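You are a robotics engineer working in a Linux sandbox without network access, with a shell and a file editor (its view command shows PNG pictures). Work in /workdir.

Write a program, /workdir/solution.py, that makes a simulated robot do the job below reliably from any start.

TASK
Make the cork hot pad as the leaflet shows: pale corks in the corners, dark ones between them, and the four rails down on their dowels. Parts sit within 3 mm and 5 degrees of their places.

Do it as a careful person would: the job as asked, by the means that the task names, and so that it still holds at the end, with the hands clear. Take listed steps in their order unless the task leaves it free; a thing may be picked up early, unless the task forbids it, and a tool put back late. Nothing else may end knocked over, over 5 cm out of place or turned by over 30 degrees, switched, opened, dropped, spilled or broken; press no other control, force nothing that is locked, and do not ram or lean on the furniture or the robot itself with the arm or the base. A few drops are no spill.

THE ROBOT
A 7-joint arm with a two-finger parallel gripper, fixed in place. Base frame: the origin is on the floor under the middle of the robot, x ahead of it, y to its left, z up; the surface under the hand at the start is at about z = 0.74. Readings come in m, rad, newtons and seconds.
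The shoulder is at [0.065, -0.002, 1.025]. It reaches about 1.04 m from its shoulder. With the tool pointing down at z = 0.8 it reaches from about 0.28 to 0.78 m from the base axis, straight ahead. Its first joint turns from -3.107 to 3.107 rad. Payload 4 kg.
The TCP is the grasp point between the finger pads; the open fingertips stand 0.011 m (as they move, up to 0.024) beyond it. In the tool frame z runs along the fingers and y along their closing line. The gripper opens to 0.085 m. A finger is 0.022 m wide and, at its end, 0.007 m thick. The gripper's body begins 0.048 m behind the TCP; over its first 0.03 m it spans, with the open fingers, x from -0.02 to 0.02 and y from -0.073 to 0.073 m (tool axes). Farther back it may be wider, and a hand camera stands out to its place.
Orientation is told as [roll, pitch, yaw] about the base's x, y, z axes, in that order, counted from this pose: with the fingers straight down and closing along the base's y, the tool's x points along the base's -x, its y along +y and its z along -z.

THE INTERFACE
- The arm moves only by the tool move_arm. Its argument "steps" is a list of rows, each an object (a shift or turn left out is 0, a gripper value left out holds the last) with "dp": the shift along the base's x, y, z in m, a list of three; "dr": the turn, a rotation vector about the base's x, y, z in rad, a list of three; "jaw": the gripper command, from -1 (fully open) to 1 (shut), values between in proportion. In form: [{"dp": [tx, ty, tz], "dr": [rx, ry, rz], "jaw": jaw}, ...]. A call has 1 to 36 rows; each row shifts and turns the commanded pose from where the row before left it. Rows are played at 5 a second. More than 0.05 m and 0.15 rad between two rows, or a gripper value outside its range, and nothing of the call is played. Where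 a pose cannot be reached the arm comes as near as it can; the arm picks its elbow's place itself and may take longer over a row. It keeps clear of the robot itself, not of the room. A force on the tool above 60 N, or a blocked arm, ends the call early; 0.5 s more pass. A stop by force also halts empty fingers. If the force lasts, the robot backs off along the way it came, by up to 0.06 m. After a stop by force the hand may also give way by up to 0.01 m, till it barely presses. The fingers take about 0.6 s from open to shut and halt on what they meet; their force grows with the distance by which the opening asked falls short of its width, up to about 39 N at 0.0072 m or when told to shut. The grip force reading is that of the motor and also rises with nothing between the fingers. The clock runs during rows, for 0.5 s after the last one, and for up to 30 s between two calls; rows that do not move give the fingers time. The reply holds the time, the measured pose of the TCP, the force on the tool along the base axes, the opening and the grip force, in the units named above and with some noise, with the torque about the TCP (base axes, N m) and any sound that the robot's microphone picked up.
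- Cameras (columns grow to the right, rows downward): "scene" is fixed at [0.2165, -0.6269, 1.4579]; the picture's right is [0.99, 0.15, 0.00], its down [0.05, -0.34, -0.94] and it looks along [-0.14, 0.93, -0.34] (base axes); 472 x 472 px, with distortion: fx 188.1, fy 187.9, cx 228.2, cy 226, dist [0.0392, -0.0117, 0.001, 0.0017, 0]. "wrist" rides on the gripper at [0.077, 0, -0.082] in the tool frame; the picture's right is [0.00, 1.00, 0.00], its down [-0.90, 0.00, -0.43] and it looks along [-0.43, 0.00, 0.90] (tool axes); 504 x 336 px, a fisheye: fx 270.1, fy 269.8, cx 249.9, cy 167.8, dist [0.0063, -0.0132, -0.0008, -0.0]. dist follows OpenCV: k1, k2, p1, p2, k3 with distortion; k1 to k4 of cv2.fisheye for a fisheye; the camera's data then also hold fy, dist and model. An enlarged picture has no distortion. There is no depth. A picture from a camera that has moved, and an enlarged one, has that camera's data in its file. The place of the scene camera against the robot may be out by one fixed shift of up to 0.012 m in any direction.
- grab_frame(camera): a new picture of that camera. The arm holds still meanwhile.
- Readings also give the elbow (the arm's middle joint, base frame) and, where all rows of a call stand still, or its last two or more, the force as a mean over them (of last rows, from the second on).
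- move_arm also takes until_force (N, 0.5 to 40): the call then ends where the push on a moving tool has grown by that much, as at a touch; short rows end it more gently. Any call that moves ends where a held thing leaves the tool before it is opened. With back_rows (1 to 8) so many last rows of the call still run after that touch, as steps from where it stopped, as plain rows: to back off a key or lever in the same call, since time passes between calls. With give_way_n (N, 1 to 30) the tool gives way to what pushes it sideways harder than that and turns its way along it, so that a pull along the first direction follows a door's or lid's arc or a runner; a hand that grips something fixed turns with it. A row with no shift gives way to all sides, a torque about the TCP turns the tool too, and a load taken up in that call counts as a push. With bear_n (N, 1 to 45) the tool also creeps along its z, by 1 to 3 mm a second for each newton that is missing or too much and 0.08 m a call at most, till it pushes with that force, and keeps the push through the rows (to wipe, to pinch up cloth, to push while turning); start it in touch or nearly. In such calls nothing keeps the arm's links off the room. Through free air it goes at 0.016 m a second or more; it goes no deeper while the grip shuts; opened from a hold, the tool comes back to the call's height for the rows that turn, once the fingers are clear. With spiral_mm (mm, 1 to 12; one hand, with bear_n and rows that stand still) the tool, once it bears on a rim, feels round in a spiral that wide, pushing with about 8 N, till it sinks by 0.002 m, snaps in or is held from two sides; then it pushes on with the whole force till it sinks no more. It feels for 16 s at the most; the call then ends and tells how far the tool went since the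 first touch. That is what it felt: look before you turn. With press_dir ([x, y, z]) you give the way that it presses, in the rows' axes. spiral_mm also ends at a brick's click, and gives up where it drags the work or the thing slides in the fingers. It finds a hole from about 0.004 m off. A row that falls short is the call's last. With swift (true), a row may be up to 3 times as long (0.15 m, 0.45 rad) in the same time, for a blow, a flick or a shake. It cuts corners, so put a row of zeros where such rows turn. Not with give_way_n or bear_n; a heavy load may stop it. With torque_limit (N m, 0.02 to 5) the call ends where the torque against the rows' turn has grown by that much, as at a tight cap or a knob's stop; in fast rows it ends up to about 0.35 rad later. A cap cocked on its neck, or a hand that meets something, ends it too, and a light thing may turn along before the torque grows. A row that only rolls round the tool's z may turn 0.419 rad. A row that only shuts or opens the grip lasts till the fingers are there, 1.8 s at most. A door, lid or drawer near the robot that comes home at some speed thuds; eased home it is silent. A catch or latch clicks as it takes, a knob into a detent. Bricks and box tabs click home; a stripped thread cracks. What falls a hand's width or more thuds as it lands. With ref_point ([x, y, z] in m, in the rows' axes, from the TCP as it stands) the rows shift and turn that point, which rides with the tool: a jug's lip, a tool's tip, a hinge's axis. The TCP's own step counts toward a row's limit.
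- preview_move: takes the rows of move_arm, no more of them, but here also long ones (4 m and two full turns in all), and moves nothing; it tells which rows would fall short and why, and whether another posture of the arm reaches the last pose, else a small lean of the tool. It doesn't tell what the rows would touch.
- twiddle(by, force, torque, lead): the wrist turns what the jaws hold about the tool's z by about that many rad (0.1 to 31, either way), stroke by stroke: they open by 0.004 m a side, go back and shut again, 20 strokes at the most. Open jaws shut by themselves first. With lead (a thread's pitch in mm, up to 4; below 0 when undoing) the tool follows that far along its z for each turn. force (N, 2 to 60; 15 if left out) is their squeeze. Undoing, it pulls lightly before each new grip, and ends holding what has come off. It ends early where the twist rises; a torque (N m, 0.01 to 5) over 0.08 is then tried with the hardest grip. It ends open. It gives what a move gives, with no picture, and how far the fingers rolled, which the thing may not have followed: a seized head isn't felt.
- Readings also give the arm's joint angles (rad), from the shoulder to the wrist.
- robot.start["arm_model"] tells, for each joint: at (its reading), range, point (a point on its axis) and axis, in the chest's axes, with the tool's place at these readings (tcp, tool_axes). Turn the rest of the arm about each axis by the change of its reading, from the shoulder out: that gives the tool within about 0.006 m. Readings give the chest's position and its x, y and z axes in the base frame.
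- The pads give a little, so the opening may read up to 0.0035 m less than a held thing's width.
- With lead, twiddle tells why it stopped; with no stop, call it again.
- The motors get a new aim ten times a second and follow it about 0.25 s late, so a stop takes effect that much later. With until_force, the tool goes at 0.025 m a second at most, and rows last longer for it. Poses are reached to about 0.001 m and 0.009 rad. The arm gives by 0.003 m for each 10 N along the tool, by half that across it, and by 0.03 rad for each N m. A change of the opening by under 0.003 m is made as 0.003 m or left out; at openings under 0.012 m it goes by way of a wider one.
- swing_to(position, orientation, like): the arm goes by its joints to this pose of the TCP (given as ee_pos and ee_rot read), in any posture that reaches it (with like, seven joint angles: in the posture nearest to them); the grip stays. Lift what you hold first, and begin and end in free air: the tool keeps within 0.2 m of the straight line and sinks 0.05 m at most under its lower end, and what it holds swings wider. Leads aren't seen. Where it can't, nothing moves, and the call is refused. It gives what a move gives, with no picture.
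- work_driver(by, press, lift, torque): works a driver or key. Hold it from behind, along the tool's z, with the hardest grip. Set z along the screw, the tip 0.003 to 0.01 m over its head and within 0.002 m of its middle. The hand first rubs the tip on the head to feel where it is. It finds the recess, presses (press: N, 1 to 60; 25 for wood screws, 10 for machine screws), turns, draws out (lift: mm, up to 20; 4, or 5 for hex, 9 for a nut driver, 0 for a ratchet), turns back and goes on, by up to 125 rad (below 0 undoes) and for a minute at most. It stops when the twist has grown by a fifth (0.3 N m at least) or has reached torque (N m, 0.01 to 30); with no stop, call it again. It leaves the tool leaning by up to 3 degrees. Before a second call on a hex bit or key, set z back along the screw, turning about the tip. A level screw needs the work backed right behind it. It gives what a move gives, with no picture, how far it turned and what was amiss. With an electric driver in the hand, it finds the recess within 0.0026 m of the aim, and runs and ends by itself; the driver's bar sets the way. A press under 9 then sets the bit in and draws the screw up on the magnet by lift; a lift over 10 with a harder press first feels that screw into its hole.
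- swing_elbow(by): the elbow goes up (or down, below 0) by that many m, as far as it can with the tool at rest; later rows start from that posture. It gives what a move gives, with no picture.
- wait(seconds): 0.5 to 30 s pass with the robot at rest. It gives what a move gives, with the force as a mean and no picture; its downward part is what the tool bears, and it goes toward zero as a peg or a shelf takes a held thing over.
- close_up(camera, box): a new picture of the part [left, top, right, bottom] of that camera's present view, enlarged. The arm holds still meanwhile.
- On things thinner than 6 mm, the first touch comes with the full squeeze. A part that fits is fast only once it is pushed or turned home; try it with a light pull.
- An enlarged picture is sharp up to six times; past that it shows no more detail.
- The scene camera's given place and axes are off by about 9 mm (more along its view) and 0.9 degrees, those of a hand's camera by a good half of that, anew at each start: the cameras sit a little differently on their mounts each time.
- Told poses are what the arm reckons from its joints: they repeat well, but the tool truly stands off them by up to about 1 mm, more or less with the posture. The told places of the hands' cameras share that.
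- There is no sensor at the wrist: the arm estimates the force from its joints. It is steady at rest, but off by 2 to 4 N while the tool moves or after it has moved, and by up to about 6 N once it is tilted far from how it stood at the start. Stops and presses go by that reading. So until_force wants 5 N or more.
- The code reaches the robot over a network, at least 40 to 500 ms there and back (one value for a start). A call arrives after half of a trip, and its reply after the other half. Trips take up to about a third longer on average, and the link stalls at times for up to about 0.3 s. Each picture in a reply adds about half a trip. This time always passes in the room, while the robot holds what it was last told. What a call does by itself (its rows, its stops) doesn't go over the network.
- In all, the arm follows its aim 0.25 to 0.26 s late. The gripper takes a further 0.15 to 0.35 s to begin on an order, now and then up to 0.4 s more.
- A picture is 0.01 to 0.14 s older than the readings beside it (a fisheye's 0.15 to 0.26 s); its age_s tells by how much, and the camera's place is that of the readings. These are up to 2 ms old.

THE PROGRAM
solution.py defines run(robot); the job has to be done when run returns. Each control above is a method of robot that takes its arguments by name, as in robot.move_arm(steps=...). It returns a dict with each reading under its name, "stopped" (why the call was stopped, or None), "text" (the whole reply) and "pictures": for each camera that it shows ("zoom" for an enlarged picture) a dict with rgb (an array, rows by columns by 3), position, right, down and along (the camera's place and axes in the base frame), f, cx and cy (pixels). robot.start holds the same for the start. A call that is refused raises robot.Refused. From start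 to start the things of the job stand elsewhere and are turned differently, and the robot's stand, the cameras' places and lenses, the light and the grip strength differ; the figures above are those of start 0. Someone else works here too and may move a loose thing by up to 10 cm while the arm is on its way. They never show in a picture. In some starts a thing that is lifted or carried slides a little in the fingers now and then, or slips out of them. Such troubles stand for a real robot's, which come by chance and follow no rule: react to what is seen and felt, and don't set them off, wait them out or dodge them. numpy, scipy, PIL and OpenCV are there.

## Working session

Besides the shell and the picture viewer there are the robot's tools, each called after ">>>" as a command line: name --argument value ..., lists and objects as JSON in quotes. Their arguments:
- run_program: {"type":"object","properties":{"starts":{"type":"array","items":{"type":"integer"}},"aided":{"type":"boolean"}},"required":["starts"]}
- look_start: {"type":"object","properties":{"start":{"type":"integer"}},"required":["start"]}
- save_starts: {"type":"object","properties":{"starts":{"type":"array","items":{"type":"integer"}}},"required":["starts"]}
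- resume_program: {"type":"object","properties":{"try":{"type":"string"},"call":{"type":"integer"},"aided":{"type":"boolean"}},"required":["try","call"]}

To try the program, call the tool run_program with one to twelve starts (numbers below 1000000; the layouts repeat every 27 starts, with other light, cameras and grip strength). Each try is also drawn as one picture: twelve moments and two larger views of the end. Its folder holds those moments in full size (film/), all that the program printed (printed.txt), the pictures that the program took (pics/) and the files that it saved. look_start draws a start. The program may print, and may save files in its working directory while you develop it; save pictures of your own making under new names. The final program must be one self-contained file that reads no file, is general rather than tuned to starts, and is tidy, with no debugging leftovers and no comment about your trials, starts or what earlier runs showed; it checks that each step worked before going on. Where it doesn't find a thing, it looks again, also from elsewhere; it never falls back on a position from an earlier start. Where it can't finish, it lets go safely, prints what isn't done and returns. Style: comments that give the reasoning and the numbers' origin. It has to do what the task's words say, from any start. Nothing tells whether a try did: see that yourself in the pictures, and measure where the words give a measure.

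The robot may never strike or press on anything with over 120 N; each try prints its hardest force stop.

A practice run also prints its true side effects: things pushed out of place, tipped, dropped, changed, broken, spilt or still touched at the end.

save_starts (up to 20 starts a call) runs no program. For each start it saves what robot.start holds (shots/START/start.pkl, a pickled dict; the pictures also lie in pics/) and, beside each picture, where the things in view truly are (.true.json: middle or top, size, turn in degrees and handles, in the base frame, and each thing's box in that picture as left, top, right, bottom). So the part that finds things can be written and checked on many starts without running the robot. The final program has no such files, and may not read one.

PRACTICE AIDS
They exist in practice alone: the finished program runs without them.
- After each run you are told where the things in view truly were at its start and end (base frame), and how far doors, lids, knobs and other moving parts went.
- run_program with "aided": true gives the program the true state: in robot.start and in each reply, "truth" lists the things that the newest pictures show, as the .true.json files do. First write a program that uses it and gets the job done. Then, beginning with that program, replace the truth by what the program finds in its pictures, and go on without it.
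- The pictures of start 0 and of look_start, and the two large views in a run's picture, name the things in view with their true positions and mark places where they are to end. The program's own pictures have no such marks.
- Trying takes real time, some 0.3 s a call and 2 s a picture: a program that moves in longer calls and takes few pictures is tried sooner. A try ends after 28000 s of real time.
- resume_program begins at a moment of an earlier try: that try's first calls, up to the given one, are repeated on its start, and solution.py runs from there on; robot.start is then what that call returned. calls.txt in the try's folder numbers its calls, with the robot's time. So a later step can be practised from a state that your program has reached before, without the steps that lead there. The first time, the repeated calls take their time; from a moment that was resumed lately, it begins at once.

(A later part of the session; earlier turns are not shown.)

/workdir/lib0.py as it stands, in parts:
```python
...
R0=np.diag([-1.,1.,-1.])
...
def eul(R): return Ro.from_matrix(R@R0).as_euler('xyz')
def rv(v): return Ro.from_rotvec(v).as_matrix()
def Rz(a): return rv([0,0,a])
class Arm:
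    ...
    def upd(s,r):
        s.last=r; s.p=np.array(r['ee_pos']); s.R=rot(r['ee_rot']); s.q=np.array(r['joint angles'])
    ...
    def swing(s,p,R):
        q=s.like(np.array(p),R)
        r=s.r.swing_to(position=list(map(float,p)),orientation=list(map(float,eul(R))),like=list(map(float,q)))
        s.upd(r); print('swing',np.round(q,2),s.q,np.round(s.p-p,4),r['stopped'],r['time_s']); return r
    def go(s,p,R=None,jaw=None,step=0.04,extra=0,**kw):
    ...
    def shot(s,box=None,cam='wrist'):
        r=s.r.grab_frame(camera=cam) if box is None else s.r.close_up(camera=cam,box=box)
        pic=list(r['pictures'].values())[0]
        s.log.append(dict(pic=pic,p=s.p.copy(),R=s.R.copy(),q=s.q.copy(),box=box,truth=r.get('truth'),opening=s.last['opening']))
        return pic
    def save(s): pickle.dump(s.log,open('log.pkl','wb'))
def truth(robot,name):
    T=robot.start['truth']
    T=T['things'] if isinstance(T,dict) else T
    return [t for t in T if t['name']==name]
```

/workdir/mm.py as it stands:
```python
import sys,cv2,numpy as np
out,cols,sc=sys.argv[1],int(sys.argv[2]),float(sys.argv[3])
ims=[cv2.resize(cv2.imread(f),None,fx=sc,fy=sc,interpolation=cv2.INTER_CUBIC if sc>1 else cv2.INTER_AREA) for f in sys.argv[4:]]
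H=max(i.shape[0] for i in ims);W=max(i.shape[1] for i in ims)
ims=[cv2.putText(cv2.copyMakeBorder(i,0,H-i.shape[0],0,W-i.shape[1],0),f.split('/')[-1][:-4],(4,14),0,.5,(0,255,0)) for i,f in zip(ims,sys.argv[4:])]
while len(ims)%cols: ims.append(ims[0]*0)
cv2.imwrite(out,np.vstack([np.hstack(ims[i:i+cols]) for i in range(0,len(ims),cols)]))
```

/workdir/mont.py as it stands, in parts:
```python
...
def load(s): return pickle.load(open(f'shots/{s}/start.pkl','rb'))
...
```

View /workdir/v/a.png

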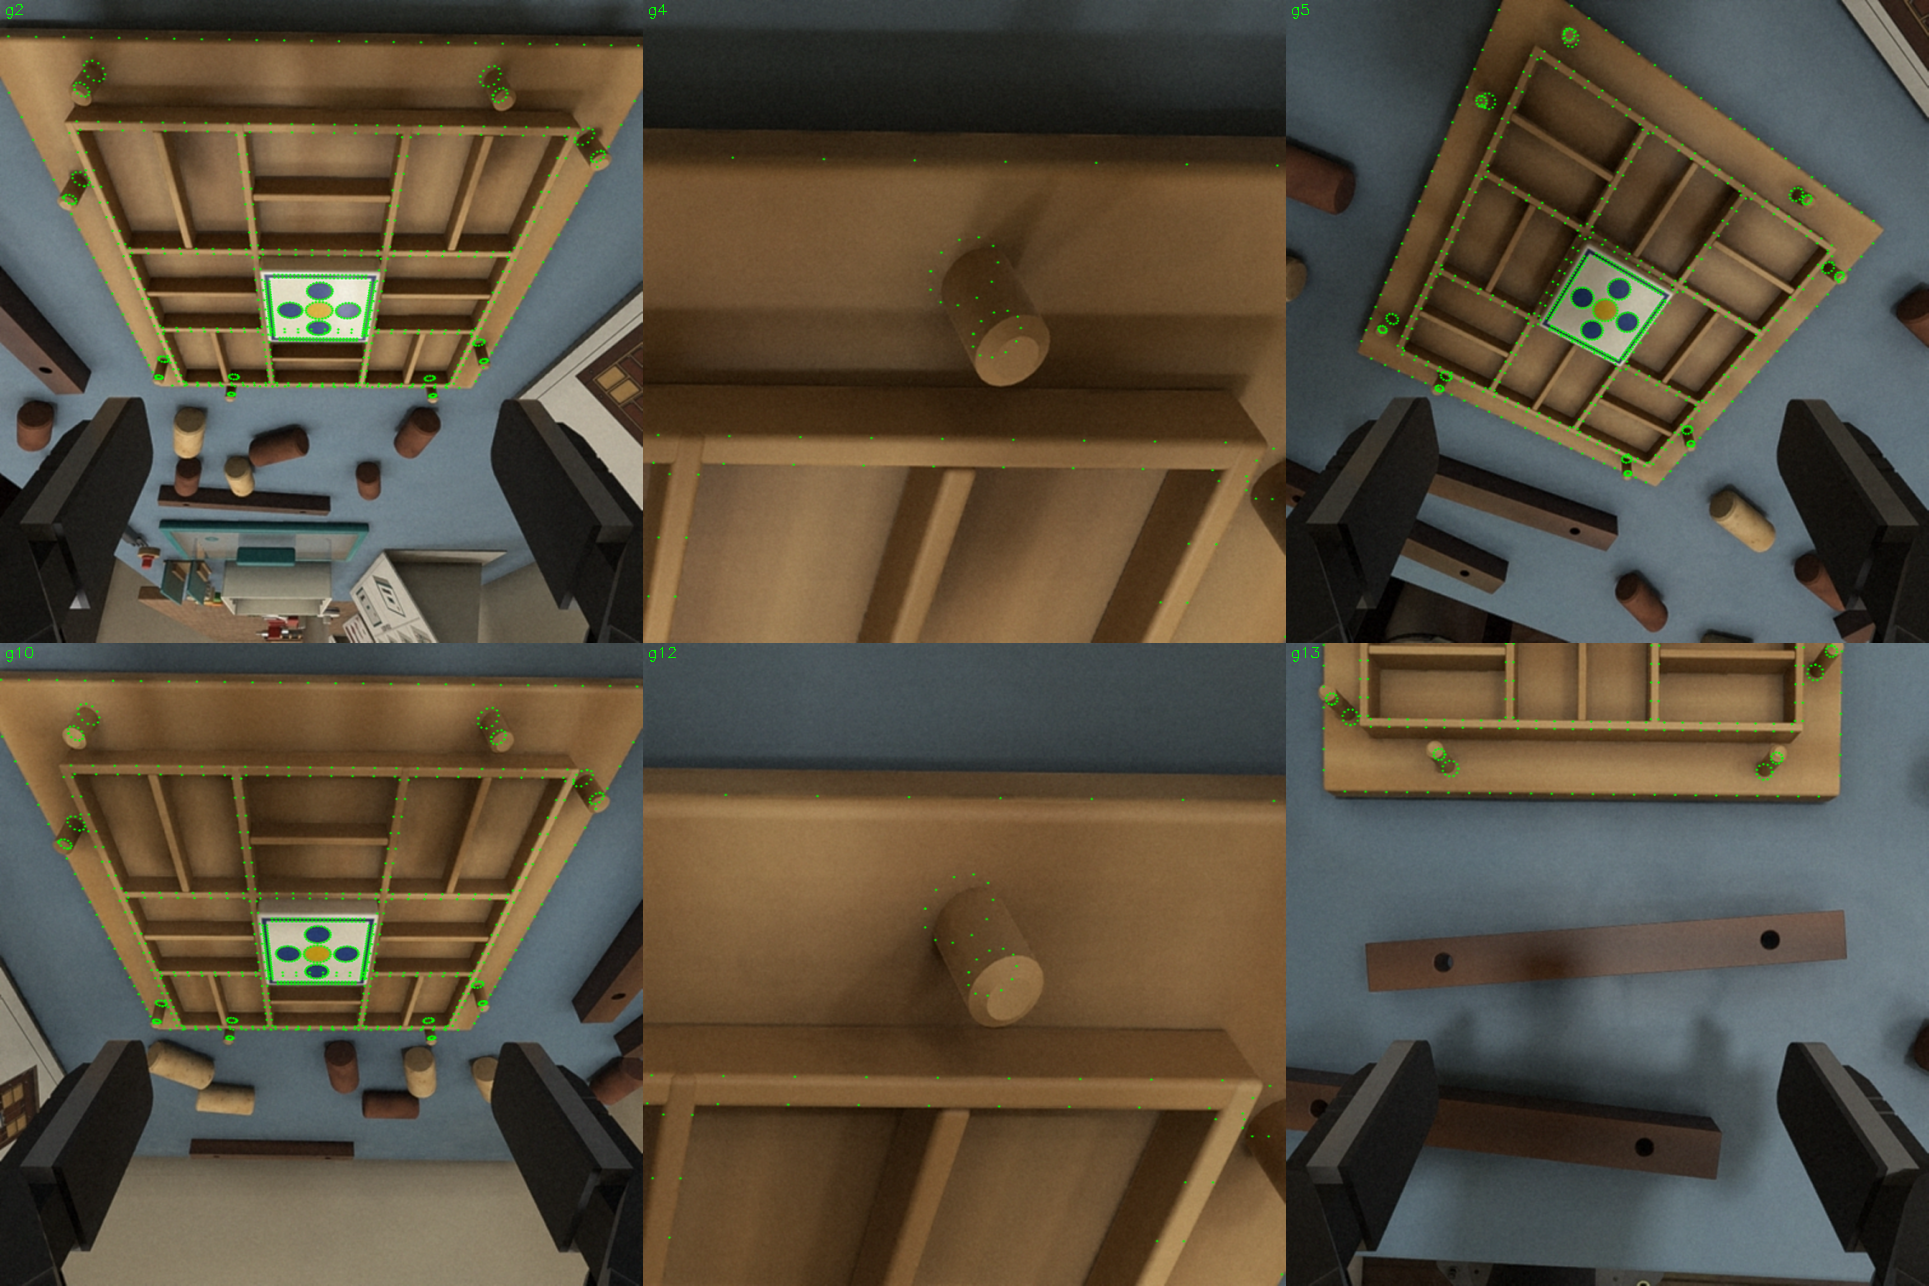

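```bash
cd /workdir; cat > geo2.py <<'E'
import pickle,numpy as np,cv2,sys
from lib0 import *
from scipy.optimize import least_squares
from scipy.ndimage import map_coordinates, gaussian_filter
L=pickle.load(open(f'runs/006_start2/log.pkl','rb'))
h,b,g=pickle.load(open('runs/006_start2/fit.pkl','rb'))
def cam(e):
    p=e['pic'];Rc=np.array([p['right'],p['down'],p['along']]).T; c=p['position']
    return c+Rc@h[:3],Rc@rv(h[3:6])
def proj(e,X):
    c,R=cam(e);v=(X-c)@R;p=e['pic'];return v[:,:2]/v[:,2:]*p['f']+[p['cx'],p['cy']]
def rect(e,cx,cy,z,hx,hy,res,b=b):
    xs=np.arange(-hx,hx+1e-9,res)+cx; ys=-np.arange(-hy,hy+1e-9,res)+cy
    X,Y=np.meshgrid(xs,ys);P=np.c_[X.ravel(),Y.ravel(),X.ravel()*0+z]@Rz(b[3]).T+b[:3]
    u=proj(e,P).astype(np.float32).reshape(*X.shape,2)
    im=cv2.remap(e['pic']['rgb'][...,::-1],u[...,0],u[...,1],cv2.INTER_CUBIC)
    im=(255*(im/255.)**0.7).astype(np.uint8)
    for k in range(-30,31):
        for (x,y) in ((k*0.001,0),(0,k*0.001)):
            cv2.circle(im,(int(round((x+hx)/res)),int(round((y+hy)/res))),2 if k%5==0 else 1,(0,255,0),-1)
    return im
rows=[]
for z in (0.023,0.024,0.025):
    rows.append(np.hstack([rect(L[i],x,y,z,.006,.006,.00005) for i,x,y in ((4,-.089,.051),(12,.089,-.051),(13,.051*-1,-.089),(13,.069,-.089),(5,.051,.089),(5,-.069,.089),(8,.051,.089),(8,.089,.069))]))
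cv2.imwrite('v/a.png',np.vstack(rows))
br=np.array([0.418,0.328,0.74,np.radians(-38)])
rows=[np.hstack([rect(L[i],x,0,0.016,.032,.012,.00007,br) for i,x in p]) for p in (((15,-.06),(14,.06)),((13,-.06),(16,.06)))]
cv2.imwrite('v/b.png',np.vstack(rows))
E
python3 geo2.py
```

```text
(no output)
```

View /workdir/v/a.png

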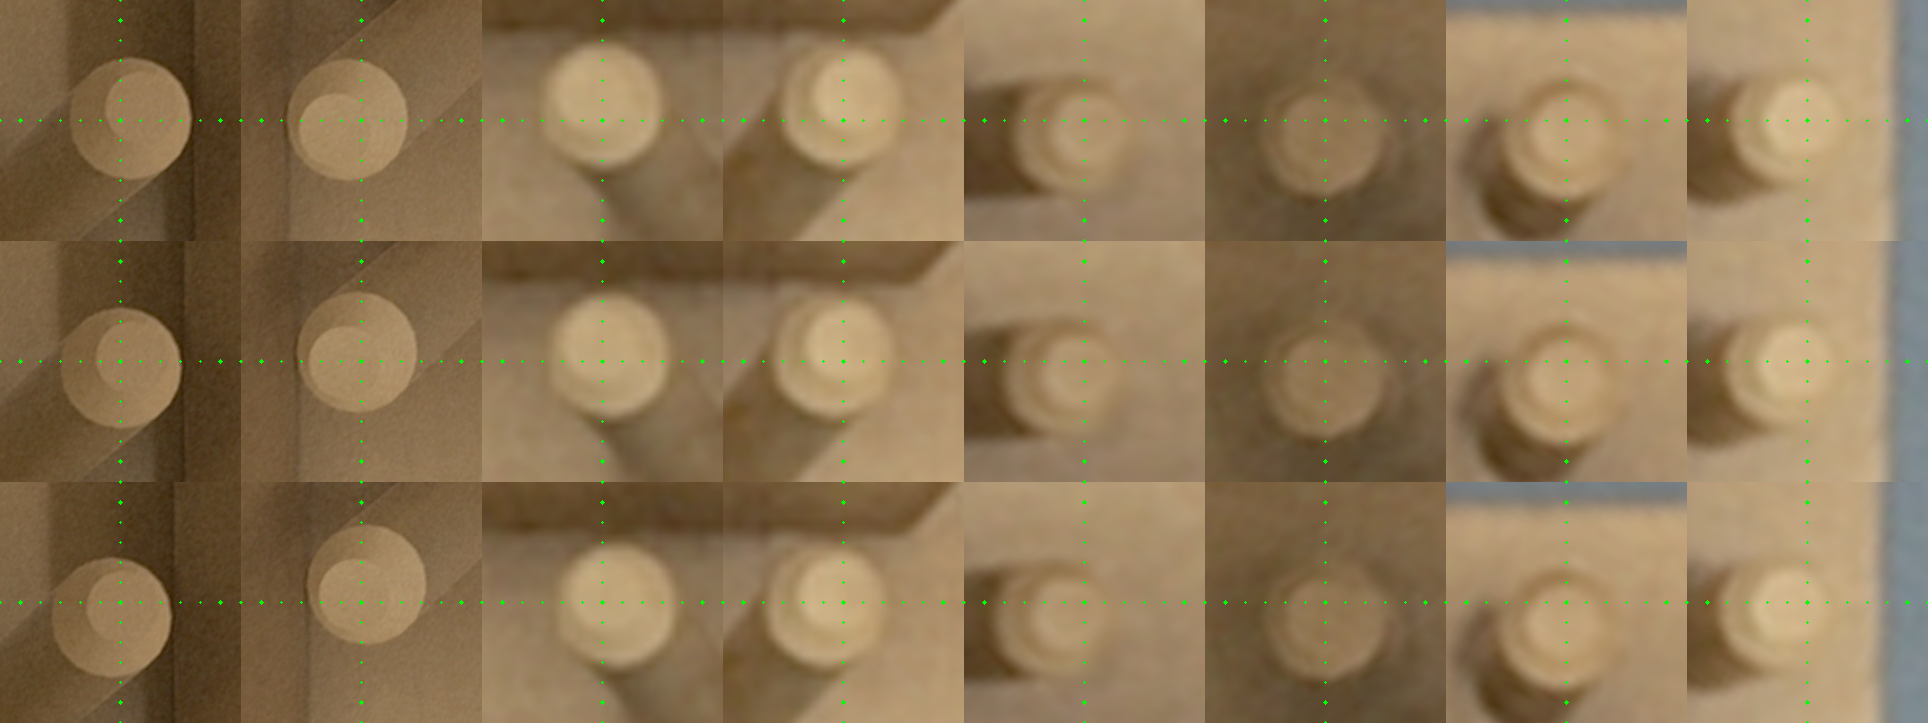

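View /workdir/v/b.png

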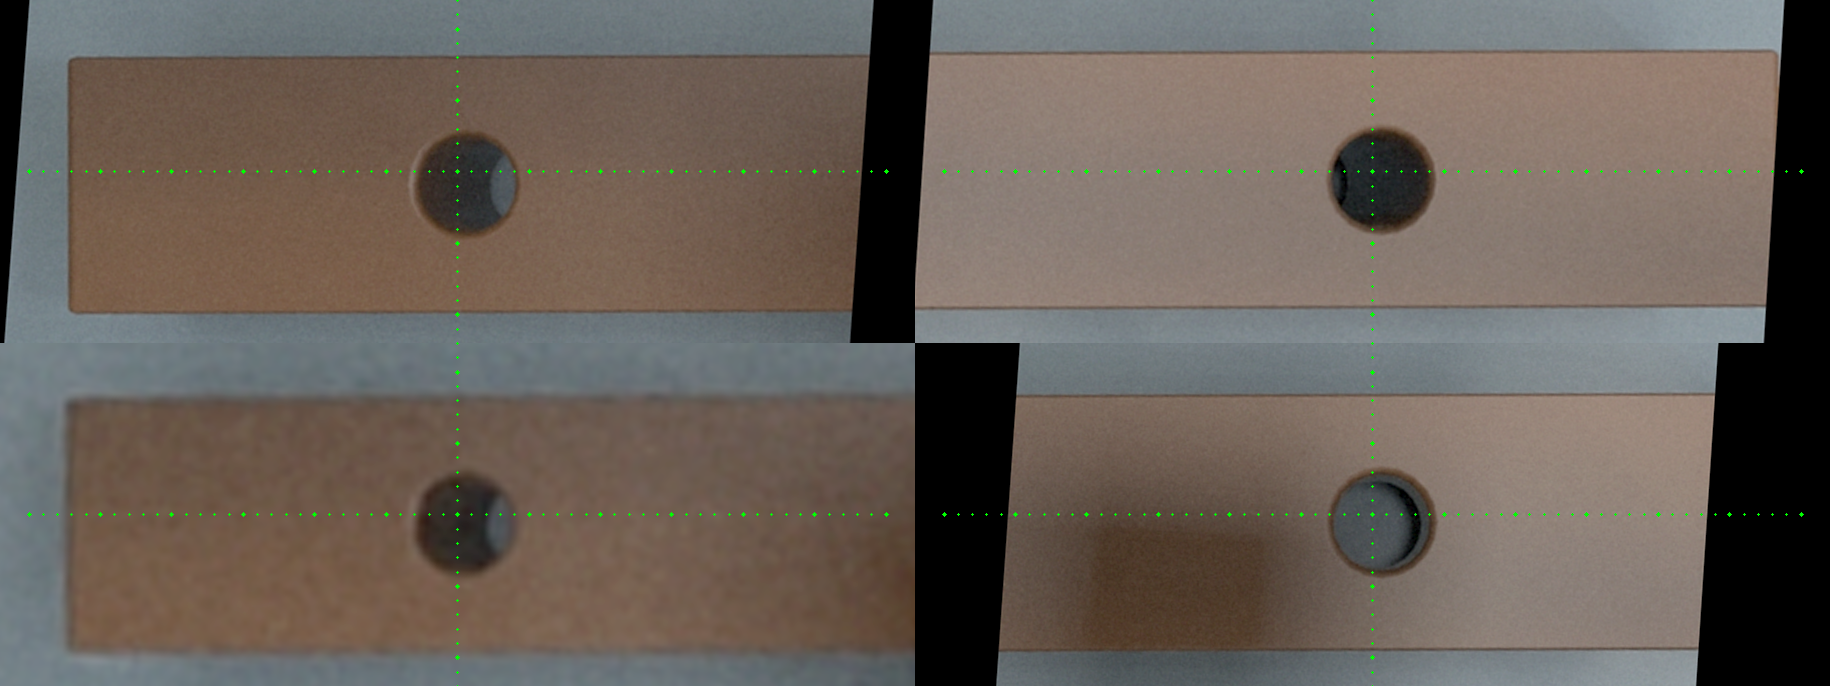

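```bash
cd /workdir; cat > x3.py <<'E'
def run(robot):
    A=Arm(robot)
    b=truth(robot,'hot pad base')[0]
    c=np.array(b['centre']); by=np.radians(b['yaw'])
    def view(target,yaw,dist,lean=0):
        R=Rz(yaw)@rv([0,lean,0])@R0
        along=R@np.array([-0.43,0,0.903])
        return target-along*dist-R@np.array([0.077,0,-0.082]),R
    p,R=view(c+[0,0,.014],by,0.17,0); A.swing(p,R)
    rng=np.random.default_rng(0)
    A.go(p,R,extra=2)
    for i in range(14):
        d=rng.normal(0,[0.0004,0.001,0.004][i%3],3)
        r=robot.move_arm(steps=[{'dp':list(d)},{'dp':[0,0,0]},{'dp':[0,0,0]}]); A.upd(r)
        A.shot([195,113,305,223]); A.log[-1]['d']=d
    az=np.arctan2(p[1],p[0]-0.06); u=np.array([np.cos(az),np.sin(az),0])
    for r_ in (0.70,0.715,0.725,0.73,0.735,0.75):
        t=np.array([0.06,0,0.795])+u*r_
        print(r_,robot.preview_move(steps=[{'dp':list(t-A.p)}])['text'])
    # touch the tile with several openings
    top=np.array([c[0],c[1],0.768])
    A.go(top+[0,0,0.05],R,extra=1)
    for o in (0.0,0.018,0.03):
        j=1-2*o/0.085
        A.go(top+[0,0,0.032],R,jaw=j,extra=5)
        r=A.go(top+[0,0,0.018],R,step=0.002,until_force=6); print(r['text'])
        r=robot.wait(seconds=0.5);A.upd(r);print('rest',r['ee_pos'],r['ft_force'],r.get('mean force'))
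        A.shot([160,156,340,336]); print(A.log[-1]['pic']['position'])
        A.go(top+[0,0,0.034],R)
    A.go(top+[0,0,0.06],R)
    spot=c+Rz(by)@[0,0.089,0]; spot[2]=0.75
    spot=c+Rz(by)@[0.089,-0.005,0]; spot[2]=0.75
    R=Rz(by)@R0
    for o in (0.0,0.045,0.057,0.07):
        j=1-2*o/0.085
        A.go(spot+[0,0,0.05],R,jaw=j,extra=5)
        A.go(spot+[0,0,0.03],R)
        r=A.go(spot+[0,0,0.01],R,step=0.002,until_force=6)
        r=robot.wait(seconds=0.5);A.upd(r);print('rest',r['ee_pos'],r['ft_force'],r.get('mean force'))
        A.shot([160,156,340,336]); print(A.log[-1]['pic']['position'])
        A.go(spot+[0,0,0.05],R)
    A.save()
E
cat lib0.py x3.py > solution.py
```

```text
(no output)
```

>>> run_program --starts '[3]' --aided true

```text
start 3: the program ran to its end; ended at 67 s after 77 calls; force stops 0; side effects: none; picture: runs/007_start3/film.png
truly, at the start (base frame, m): hot pad base middle [0.431, 0.426, 0.754], turned -43.0 degrees; frame rail middle [0.302, 0.344, 0.748], turned -46.0 degrees; frame rail middle [0.333, 0.23, 0.748], turned -50.0 degrees; frame rail middle [0.217, 0.679, 0.748], turned -122.0 degrees; frame rail middle [0.712, 0.201, 0.748], turned 51.0 degrees; pale wine cork middle [0.58, 0.289, 0.751], turned -136.0 degrees; pale wine cork middle [0.272, 0.494, 0.751], turned -42.0 degrees; pale wine cork middle [0.318, 0.668, 0.751], turned -36.0 degrees; pale wine cork middle [0.51, 0.174, 0.751], turned 112.0 degrees; pale wine cork middle [0.221, 0.546, 0.751], turned -43.0 degrees; pale wine cork middle [0.205, 0.38, 0.751], turned -46.0 degrees; pale wine cork middle [0.391, 0.613, 0.751], turned -75.0 degrees; pale wine cork middle [0.491, 0.275, 0.751], turned -43.0 degrees; dark wine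 cork middle [0.631, 0.221, 0.751], turned -61.0 degrees; dark wine cork middle [0.299, 0.536, 0.751], turned -29.0 degrees; dark wine cork middle [0.198, 0.509, 0.751], turned -38.0 degrees
truly, at the end (base frame, m): hot pad base middle [0.458, 0.452, 0.754], turned -43.0 degrees; frame rail middle [0.302, 0.344, 0.748], turned -46.0 degrees; frame rail middle [0.333, 0.23, 0.748], turned -50.0 degrees; frame rail middle [0.217, 0.679, 0.748], turned -122.0 degrees; frame rail middle [0.712, 0.201, 0.748], turned 51.0 degrees; pale wine cork middle [0.58, 0.289, 0.751], turned -136.0 degrees; pale wine cork middle [0.272, 0.494, 0.751], turned -42.0 degrees; pale wine cork middle [0.318, 0.668, 0.751], turned -36.0 degrees; pale wine cork middle [0.51, 0.174, 0.751], turned 112.0 degrees; pale wine cork middle [0.221, 0.546, 0.751], turned -43.0 degrees; pale wine cork middle [0.205, 0.38, 0.751], turned -46.0 degrees; pale wine cork middle [0.391, 0.613, 0.751], turned -75.0 degrees; pale wine cork middle [0.491, 0.275, 0.751], turned -43.0 degrees; dark wine cork middle [0.631, 0.221, 0.751], turned -61.0 degrees; dark wine cork middle [0.299, 0.536, 0.751], turned -29.0 degrees; dark wine cork middle [0.198, 0.509, 0.751], turned -38.0 degrees
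 deg [-0.07 -0.25 -0.26] stopped in row 4: the force on the tool changed by as much as was asked; the commanded pose now lies on the row's line, as far along as the tool got 47.1 [-1.6, 1.6, 2.5] 0.0 32.3 []
rest [0.4936, 0.362, 0.7835] [-1.3, 1.3, 1.4] [-1.31, 1.53, 1.71]
[0.4375 0.4148 0.8653]
go [0.4927 0.3616 0.8   ] err mm [-0.8 -0.  -0.4] deg [0.2  0.21 0.32] None 49.1 [-1.8, -1.0, 0.6] 0.0 34.6 []
go [0.4927 0.3616 0.8   ] err mm [-0.4  0.1  0.9] deg [ 0.17 -0.16 -0.31] None 50.9 [-0.6, -1.0, 1.0] 0.0455 0.1 []
go [0.4927 0.3616 0.78  ] err mm [0.4 0.5 1.4] deg [-0.36 -0.05  0.2 ] None 51.7 [-2.8, -1.7, 4.4] 0.0455 0.6 []
go [0.4927 0.3616 0.76  ] err mm [ 0.6  0.6 21.5] deg [-0.36 -0.05  0.2 ] stopped in row 3: the force on the tool changed by as much as was asked; the commanded pose now lies on the row's line, as far along as the tool got 53.0 [-2.6, -1.4, 2.0] 0.0455 0.1 []
rest [0.4932, 0.3622, 0.7815] [-2.5, -1.3, 1.4] [-2.37, -1.34, 1.47]
[0.4377 0.4144 0.8634]
go [0.4927 0.3616 0.8   ] err mm [-0.3 -1.1 -0.1] deg [ 0.27  0.29 -0.31] None 55.0 [-2.3, 0.0, -0.8] 0.0455 0.0 []
go [0.4927 0.3616 0.8   ] err mm [ 0.2  0.2 -0.7] deg [ 0.12 -0.04  0.09] None 56.8 [-1.1, -1.5, 0.2] 0.0576 0.1 []
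go [0.4927 0.3616 0.78  ] err mm [-0.3 -0.   0.2] deg [-0.16 -0.17  0.2 ] None 57.5 [-2.0, -1.5, 0.4] 0.0576 0.1 []
go [0.4927 0.3616 0.76  ] err mm [ 0.4  1.1 19.1] deg [-0.16 -0.17  0.2 ] stopped in row 4: the force on the tool changed by as much as was asked; the commanded pose now lies on the row's line, as far along as the tool got 59.0 [-1.3, -0.9, 1.4] 0.0576 0.2 []
rest [0.4924, 0.3616, 0.7792] [-1.7, -1.0, 1.0] [-1.46, -0.97, 1.28]
[0.437  0.4143 0.8611]
go [0.4927 0.3616 0.8   ] err mm [ 0.2 -0.2 -0.2] deg [-0.16 -0.17 -0.31] None 61.0 [-1.9, -0.8, -0.6] 0.0576 0.0 []
go [0.4927 0.3616 0.8   ] err mm [ 0.2  0.1 -0.4] deg [0.07 0.33 0.2 ] None 62.7 [-2.3, -1.0, -0.1] 0.0704 0.1 []
go [0.4927 0.3616 0.78  ] err mm [-0.2  0.9  0.5] deg [ 0.29 -0.11  0.2 ] None 63.5 [-2.0, -1.1, 0.1] 0.0704 0.2 []
go [0.4927 0.3616 0.76  ] err mm [-0.6 -0.1 15.7] deg [-0.08 -0.08 -0.2 ] stopped in row 6: the force on the tool changed by as much as was asked; the commanded pose now lies on the row's line, as far along as the tool got 65.3 [-1.6, -2.2, 2.1] 0.0704 0.4 []
rest [0.4923, 0.3616, 0.7758] [-1.5, -1.9, 1.4] [-1.5, -2.02, 1.48]
[0.4365 0.4139 0.8573]
go [0.4927 0.3616 0.8   ] err mm [0.3 0.3 0.3] deg [-0.08 -0.08 -0.2 ] None 67.4 [-2.9, -0.1, 0.5] 0.0704 0.0 []
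```

```bash
cd /workdir; grep -v '^\(ee_\|ft_\|wrist_\|opening\|finger_\|joint\|elbow\|chest\|time_s\)' runs/007_start3/printed.txt | cut -c1-260 | head -60; python3 mm.py v/a.png 7 0.55 $(ls runs/007_start3/pics/*.png | tail -n +3)
```

```text
swing [ 0.85  0.8   0.    1.35 -0.    1.    1.55] [ 0.827  0.799 -0.033  1.344  0.028  1.002  1.524] [ 0.0002 -0.0001 -0.0006] None 2.9
go [0.4339 0.4233 0.8395] err mm [-0.2  0.1  0.9] deg [-0.28 -0.05 -0.2 ] None 4.0 [-2.1, 0.2, -0.4] 0.0851 0.0 []
0.7 every row is in reach
0.715 every row is in reach
0.725 every row is in reach
0.73 every row is in reach
0.735 every row is in reach
0.75 would fall short: row 1 (row 1: joint 4 at its end (1 is at the shoulder); short by 0.018 m and 0.0 rad; no clear posture reaches the last pose from here; it does with the tool turned by [0.192, -0.175, 0.0] rad about the base axes)
go [0.431 0.426 0.818] err mm [-0.5  0.  -0.7] deg [ 0.25 -0.07 -0.2 ] None 23.9 [-1.3, -0.2, -0.1] 0.0851 0.0 []
go [0.431 0.426 0.8  ] err mm [ 0.3  0.6 -0.1] deg [-0.17  0.4   0.32] None 25.7 [-0.7, -0.8, -0.9] 0.0 34.7 []
go [0.431 0.426 0.786] err mm [ 0.2 -0.1 -0.3] deg [-0.2  -0.05 -0.31] None 27.7 [-1.6, 0.2, 1.5] 0.0 34.4 []
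rest [0.4313, 0.4258, 0.7861] [-1.5, 0.0, 1.6] [-1.63, 0.15, 1.6]
[0.3754 0.4778 0.8679]
go [0.431 0.426 0.802] err mm [ 0.1 -0.6  0.2] deg [ 0.21 -0.2  -0.2 ] None 29.9 [-2.0, -0.4, 1.7] 0.0 35.3 []
go [0.431 0.426 0.8  ] err mm [0.2 0.2 0. ] deg [ 0.21 -0.2   0.32] None 31.7 [-1.7, -1.0, 1.3] 0.018 0.1 []
go [0.431 0.426 0.786] err mm [0.7 1.1 6.1] deg [-0.59  0.71  0.31] stopped in row 8: the force on the tool changed by as much as was asked; the commanded pose now lies on the row's line, as far along as the tool got 34.0 [-0.8, -0.4, 0.4] 0.018 0.1 []
stopped in row 8: the force on the tool changed by as much as was asked; the commanded pose now lies on the row's line, as far along as the tool got
rest [0.4308, 0.4263, 0.7918] [-1.5, -1.0, 0.3] [-1.36, -0.91, 0.43]
[0.3747 0.4788 0.8734]
go [0.431 0.426 0.802] err mm [ 0.2 -0.4 -0.9] deg [-0.21  0.11  0.32] None 36.0 [-1.3, -1.1, -0.1] 0.018 0.0 []
go [0.431 0.426 0.8  ] err mm [0.  0.9 0.3] deg [ 0.29 -0.11 -0.2 ] None 37.7 [-1.1, -0.9, -0.6] 0.0299 0.0 []
go [0.431 0.426 0.786] err mm [0.3 0.4 5.5] deg [-0.5   0.31 -0.2 ] stopped in row 8: the force on the tool changed by as much as was asked; the commanded pose now lies on the row's line, as far along as the tool got 40.1 [-2.3, -0.4, -0.7] 0.0299 0.0 []
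stopped in row 8: the force on the tool changed by as much as was asked; the commanded pose now lies on the row's line, as far along as the tool got
rest [0.4309, 0.4256, 0.7913] [-2.0, -0.1, 0.1] [-2.05, -0.19, 0.14]
[0.3747 0.4782 0.8728]
go [0.431 0.426 0.802] err mm [-0.6 -0.2  0. ] deg [-0.01  0.16  0.32] None 42.1 [-1.5, -1.0, -0.6] 0.0299 0.0 []
go [0.431 0.426 0.828] err mm [ 0.6  0.4 -0.4] deg [-0.11 -0.45 -0.2 ] None 42.9 [-0.7, -0.7, 1.1] 0.0299 0.2 []
go [0.4927 0.3616 0.8   ] err mm [ 0.1 -0.   0.3] deg [-0.01  0.24  0.32] None 45.0 [-1.9, -0.4, 0.9] 0.0 33.8 []
go [0.4927 0.3616 0.78  ] err mm [1.1 1.7 3.4] deg [-0.14  0.44 -0.32] None 45.8 [-2.4, 0.4, 8.4] 0.0 33.0 []
go [0.4927 0.3616 0.76  ] err mm [ 1.   1.3 23.5] deg [-0.07 -0.25 -0.26] stopped in row 4: the force on the tool changed by as much as was asked; the commanded pose now lies on the row's line, as far along as the tool got 47.1 [-1.6, 1.6, 2.5] 0.0 32.3 []
rest [0.4936, 0.362, 0.7835] [-1.3, 1.3, 1.4] [-1.31, 1.53, 1.71]
[0.4375 0.4148 0.8653]
go [0.4927 0.3616 0.8   ] err mm [-0.8 -0.  -0.4] deg [0.2  0.21 0.32] None 49.1 [-1.8, -1.0, 0.6] 0.0 34.6 []
go [0.4927 0.3616 0.8   ] err mm [-0.4  0.1  0.9] deg [ 0.17 -0.16 -0.31] None 50.9 [-0.6, -1.0, 1.0] 0.0455 0.1 []
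go [0.4927 0.3616 0.78  ] err mm [0.4 0.5 1.4] deg [-0.36 -0.05  0.2 ] None 51.7 [-2.8, -1.7, 4.4] 0.0455 0.6 []
go [0.4927 0.3616 0.76  ] err mm [ 0.6  0.6 21.5] deg [-0.36 -0.05  0.2 ] stopped in row 3: the force on the tool changed by as much as was asked; the commanded pose now lies on the row's line, as far along as the tool got 53.0 [-2.6, -1.4, 2.0] 0.0455 0.1 []
rest [0.4932, 0.3622, 0.7815] [-2.5, -1.3, 1.4] [-2.37, -1.34, 1.47]
[0.4377 0.4144 0.8634]
go [0.4927 0.3616 0.8   ] err mm [-0.3 -1.1 -0.1] deg [ 0.27  0.29 -0.31] None 55.0 [-2.3, 0.0, -0.8] 0.0455 0.0 []
go [0.4927 0.3616 0.8   ] err mm [ 0.2  0.2 -0.7] deg [ 0.12 -0.04  0.09] None 56.8 [-1.1, -1.5, 0.2] 0.0576 0.1 []
go [0.4927 0.3616 0.78  ] err mm [-0.3 -0.   0.2] deg [-0.16 -0.17  0.2 ] None 57.5 [-2.0, -1.5, 0.4] 0.0576 0.1 []
go [0.4927 0.3616 0.76  ] err mm [ 0.4  1.1 19.1] deg [-0.16 -0.17  0.2 ] stopped in row 4: the force on the tool changed by as much as was asked; the commanded pose now lies on the row's line, as far along as the tool got 59.0 [-1.3, -0.9, 1.4] 0.0576 0.2 []
rest [0.4924, 0.3616, 0.7792] [-1.7, -1.0, 1.0] [-1.46, -0.97, 1.28]
[0.437  0.4143 0.8611]
go [0.4927 0.3616 0.8   ] err mm [ 0.2 -0.2 -0.2] deg [-0.16 -0.17 -0.31] None 61.0 [-1.9, -0.8, -0.6] 0.0576 0.0 []
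go [0.4927 0.3616 0.8   ] err mm [ 0.2  0.1 -0.4] deg [0.07 0.33 0.2 ] None 62.7 [-2.3, -1.0, -0.1] 0.0704 0.1 []
go [0.4927 0.3616 0.78  ] err mm [-0.2  0.9  0.5] deg [ 0.29 -0.11  0.2 ] None 63.5 [-2.0, -1.1, 0.1] 0.0704 0.2 []
go [0.4927 0.3616 0.76  ] err mm [-0.6 -0.1 15.7] deg [-0.08 -0.08 -0.2 ] stopped in row 6: the force on the tool changed by as much as was asked; the commanded pose now lies on the row's line, as far along as the tool got 65.3 [-1.6, -2.2, 2.1] 0.0704 0.4 []
rest [0.4923, 0.3616, 0.7758] [-1.5, -1.9, 1.4] [-1.5, -2.02, 1.48]
[0.4365 0.4139 0.8573]
go [0.4927 0.3616 0.8   ] err mm [0.3 0.3 0.3] deg [-0.08 -0.08 -0.2 ] None 67.4 [-2.9, -0.1, 0.5] 0.0704 0.0 []
```

View /workdir/v/a.png

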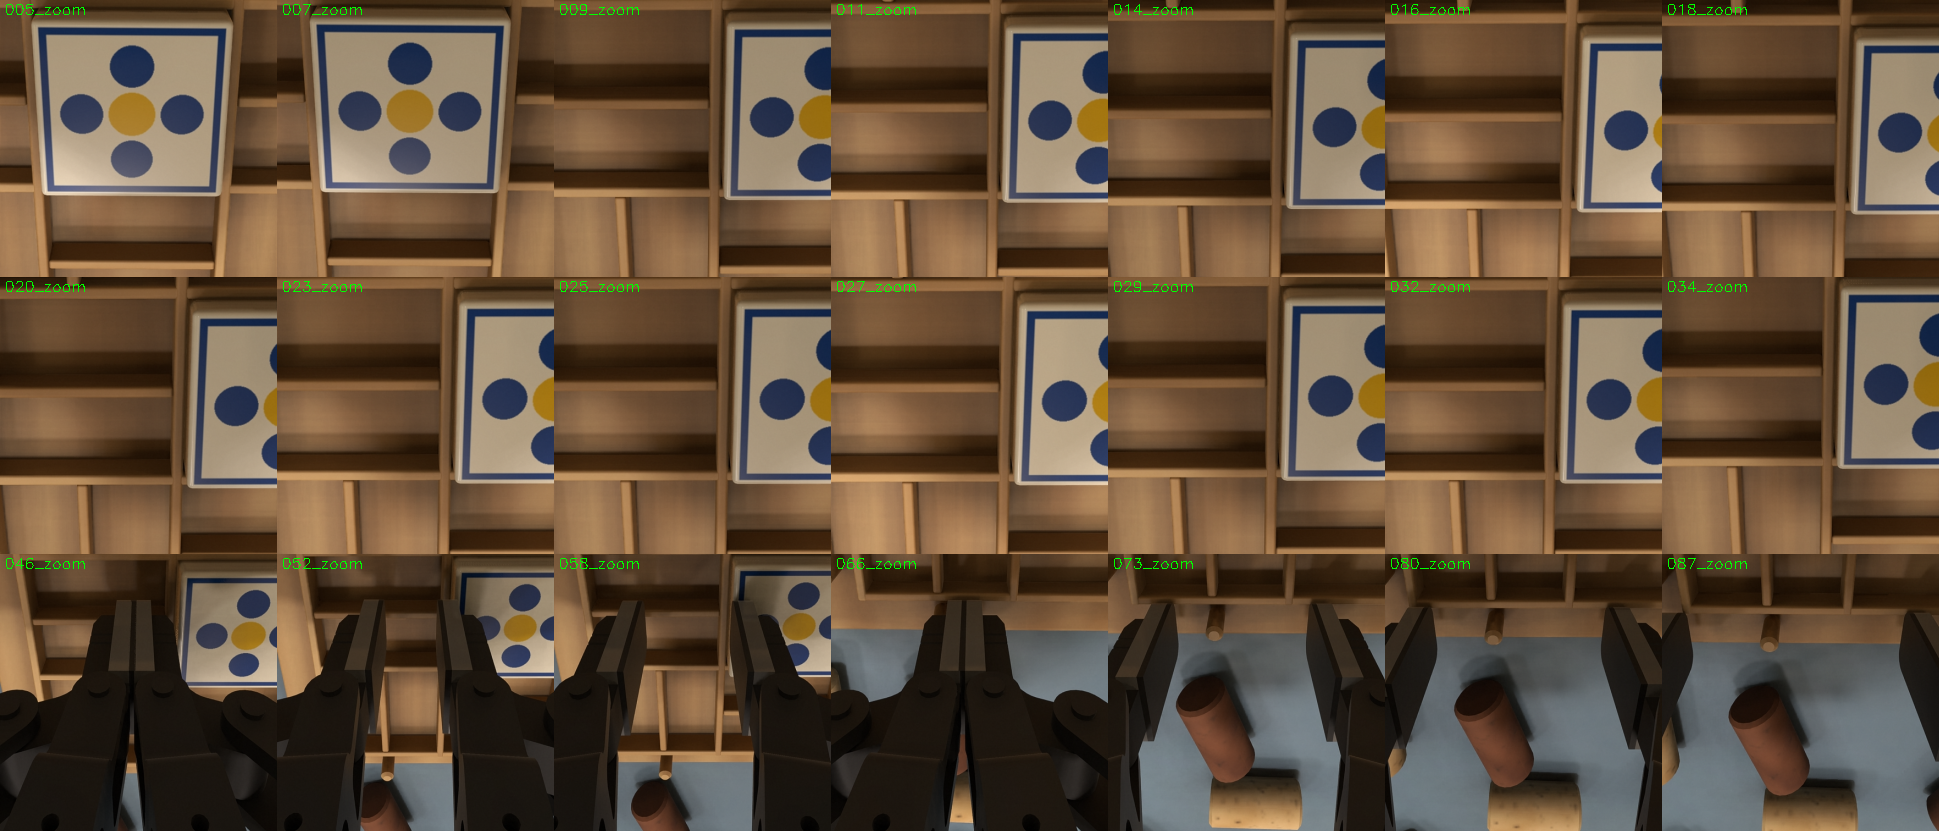

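```bash
cd /workdir; cat > sc.py <<'E'
import pickle,numpy as np,cv2
from lib0 import *
L=pickle.load(open('runs/007_start3/log.pkl','rb'))[2:14]
MR=np.array([[0,1,0],[-0.9027,0,-0.4301],[-0.4301,0,0.9027]]).T
out=[]
cum=np.zeros(3)
for e in L:
    lab=cv2.cvtColor(e['pic']['rgb'],cv2.COLOR_RGB2LAB)[...,2].astype(float)-128
    n,l,st,ce=cv2.connectedComponentsWithStats(cv2.morphologyEx((lab<0).astype(np.uint8),cv2.MORPH_OPEN,np.ones((25,25))))
    i=min(range(1,n),key=lambda i:ce[i][0]); u=ce[i]; p=e['pic']
    row=[]
    for c,R in ((p['position'],np.array([p['right'],p['down'],p['along']]).T),(e['p']+e['R']@[.0765,0,-.0817],e['R']@MR)):
        d=R@[(u[0]-p['cx'])/p['f'],(u[1]-p['cy'])/p['f'],1]; row+=list((c+d*(0.768-c[2])/d[2])[:2])
    cum+=e['d']
    Rc=np.array([p['right'],p['down'],p['along']]).T; Rt=Rc@MR.T; tcp=p['position']-Rt@[.0765,0,-.0817]
    out.append(row+list(tcp-cum)+list(e['p']-cum)+list(eul(Rt))+list(eul(e['R'])))
out=np.array(out);np.set_printoptions(linewidth=200,suppress=True)
print(np.round((out-out.mean(0))*1e3,2));print(np.round(out.std(0)*1e3,2))
E
python3 sc.py
```

```text
[[-0.11 -0.08 -0.07 -0.07  0.02 -0.67 -0.32  0.07 -0.69 -0.34 -0.17 -0.23  0.5   0.    0.    0.  ]
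 [ 0.12  0.03 -0.1  -0.07 -0.29  0.08 -0.03 -0.42 -0.04 -0.15  0.32 -0.15 -0.24  0.    0.    0.  ]
 [ 0.01  0.07  0.27  0.1  -0.28 -0.1   0.19 -0.1  -0.02  0.39  0.    0.08 -0.03  0.    0.    0.  ]
 [ 0.02 -0.02  0.26  0.02 -0.05 -0.3   0.46  0.13 -0.24  0.56  0.03  0.07  0.25  0.    0.    0.  ]
 [ 0.03  0.03 -0.13  0.05 -0.01  0.25  0.23 -0.13  0.24  0.11 -0.21 -0.11  0.1   0.    0.    0.  ]
 [ 0.04 -0.05  0.02  0.07 -0.28  0.51 -0.22 -0.3   0.61 -0.24 -0.27 -0.18  0.19  0.    0.    0.  ]
 [-0.1   0.14 -0.15  0.09 -0.03  0.13  0.23 -0.01  0.03  0.03 -0.24  0.13 -0.21  0.    0.    0.  ]
 [ 0.01  0.15 -0.02  0.17  0.35  0.31  0.05  0.36  0.31 -0.06 -0.16  0.05 -0.16  0.    0.    0.  ]
 [ 0.15 -0.06 -0.07 -0.2   0.28 -0.35  0.21  0.07 -0.48  0.2   0.1   0.08 -0.05  0.    0.    0.  ]
 [ 0.1  -0.2   0.06  0.03  0.59 -0.06 -0.51  0.5   0.17 -0.42 -0.26 -0.02 -0.33  0.    0.    0.  ]
 [ 0.09 -0.23 -0.   -0.16 -0.3   0.36 -0.43 -0.34  0.42 -0.53  0.41  0.03  0.    0.    0.    0.  ]
 [-0.35  0.22 -0.06 -0.02 -0.   -0.17  0.14  0.17 -0.32  0.45  0.45  0.26 -0.02  0.    0.    0.  ]]
[0.13 0.13 0.13 0.1  0.27 0.32 0.29 0.26 0.36 0.34 0.26 0.14 0.22 0.   0.   0.  ]
```

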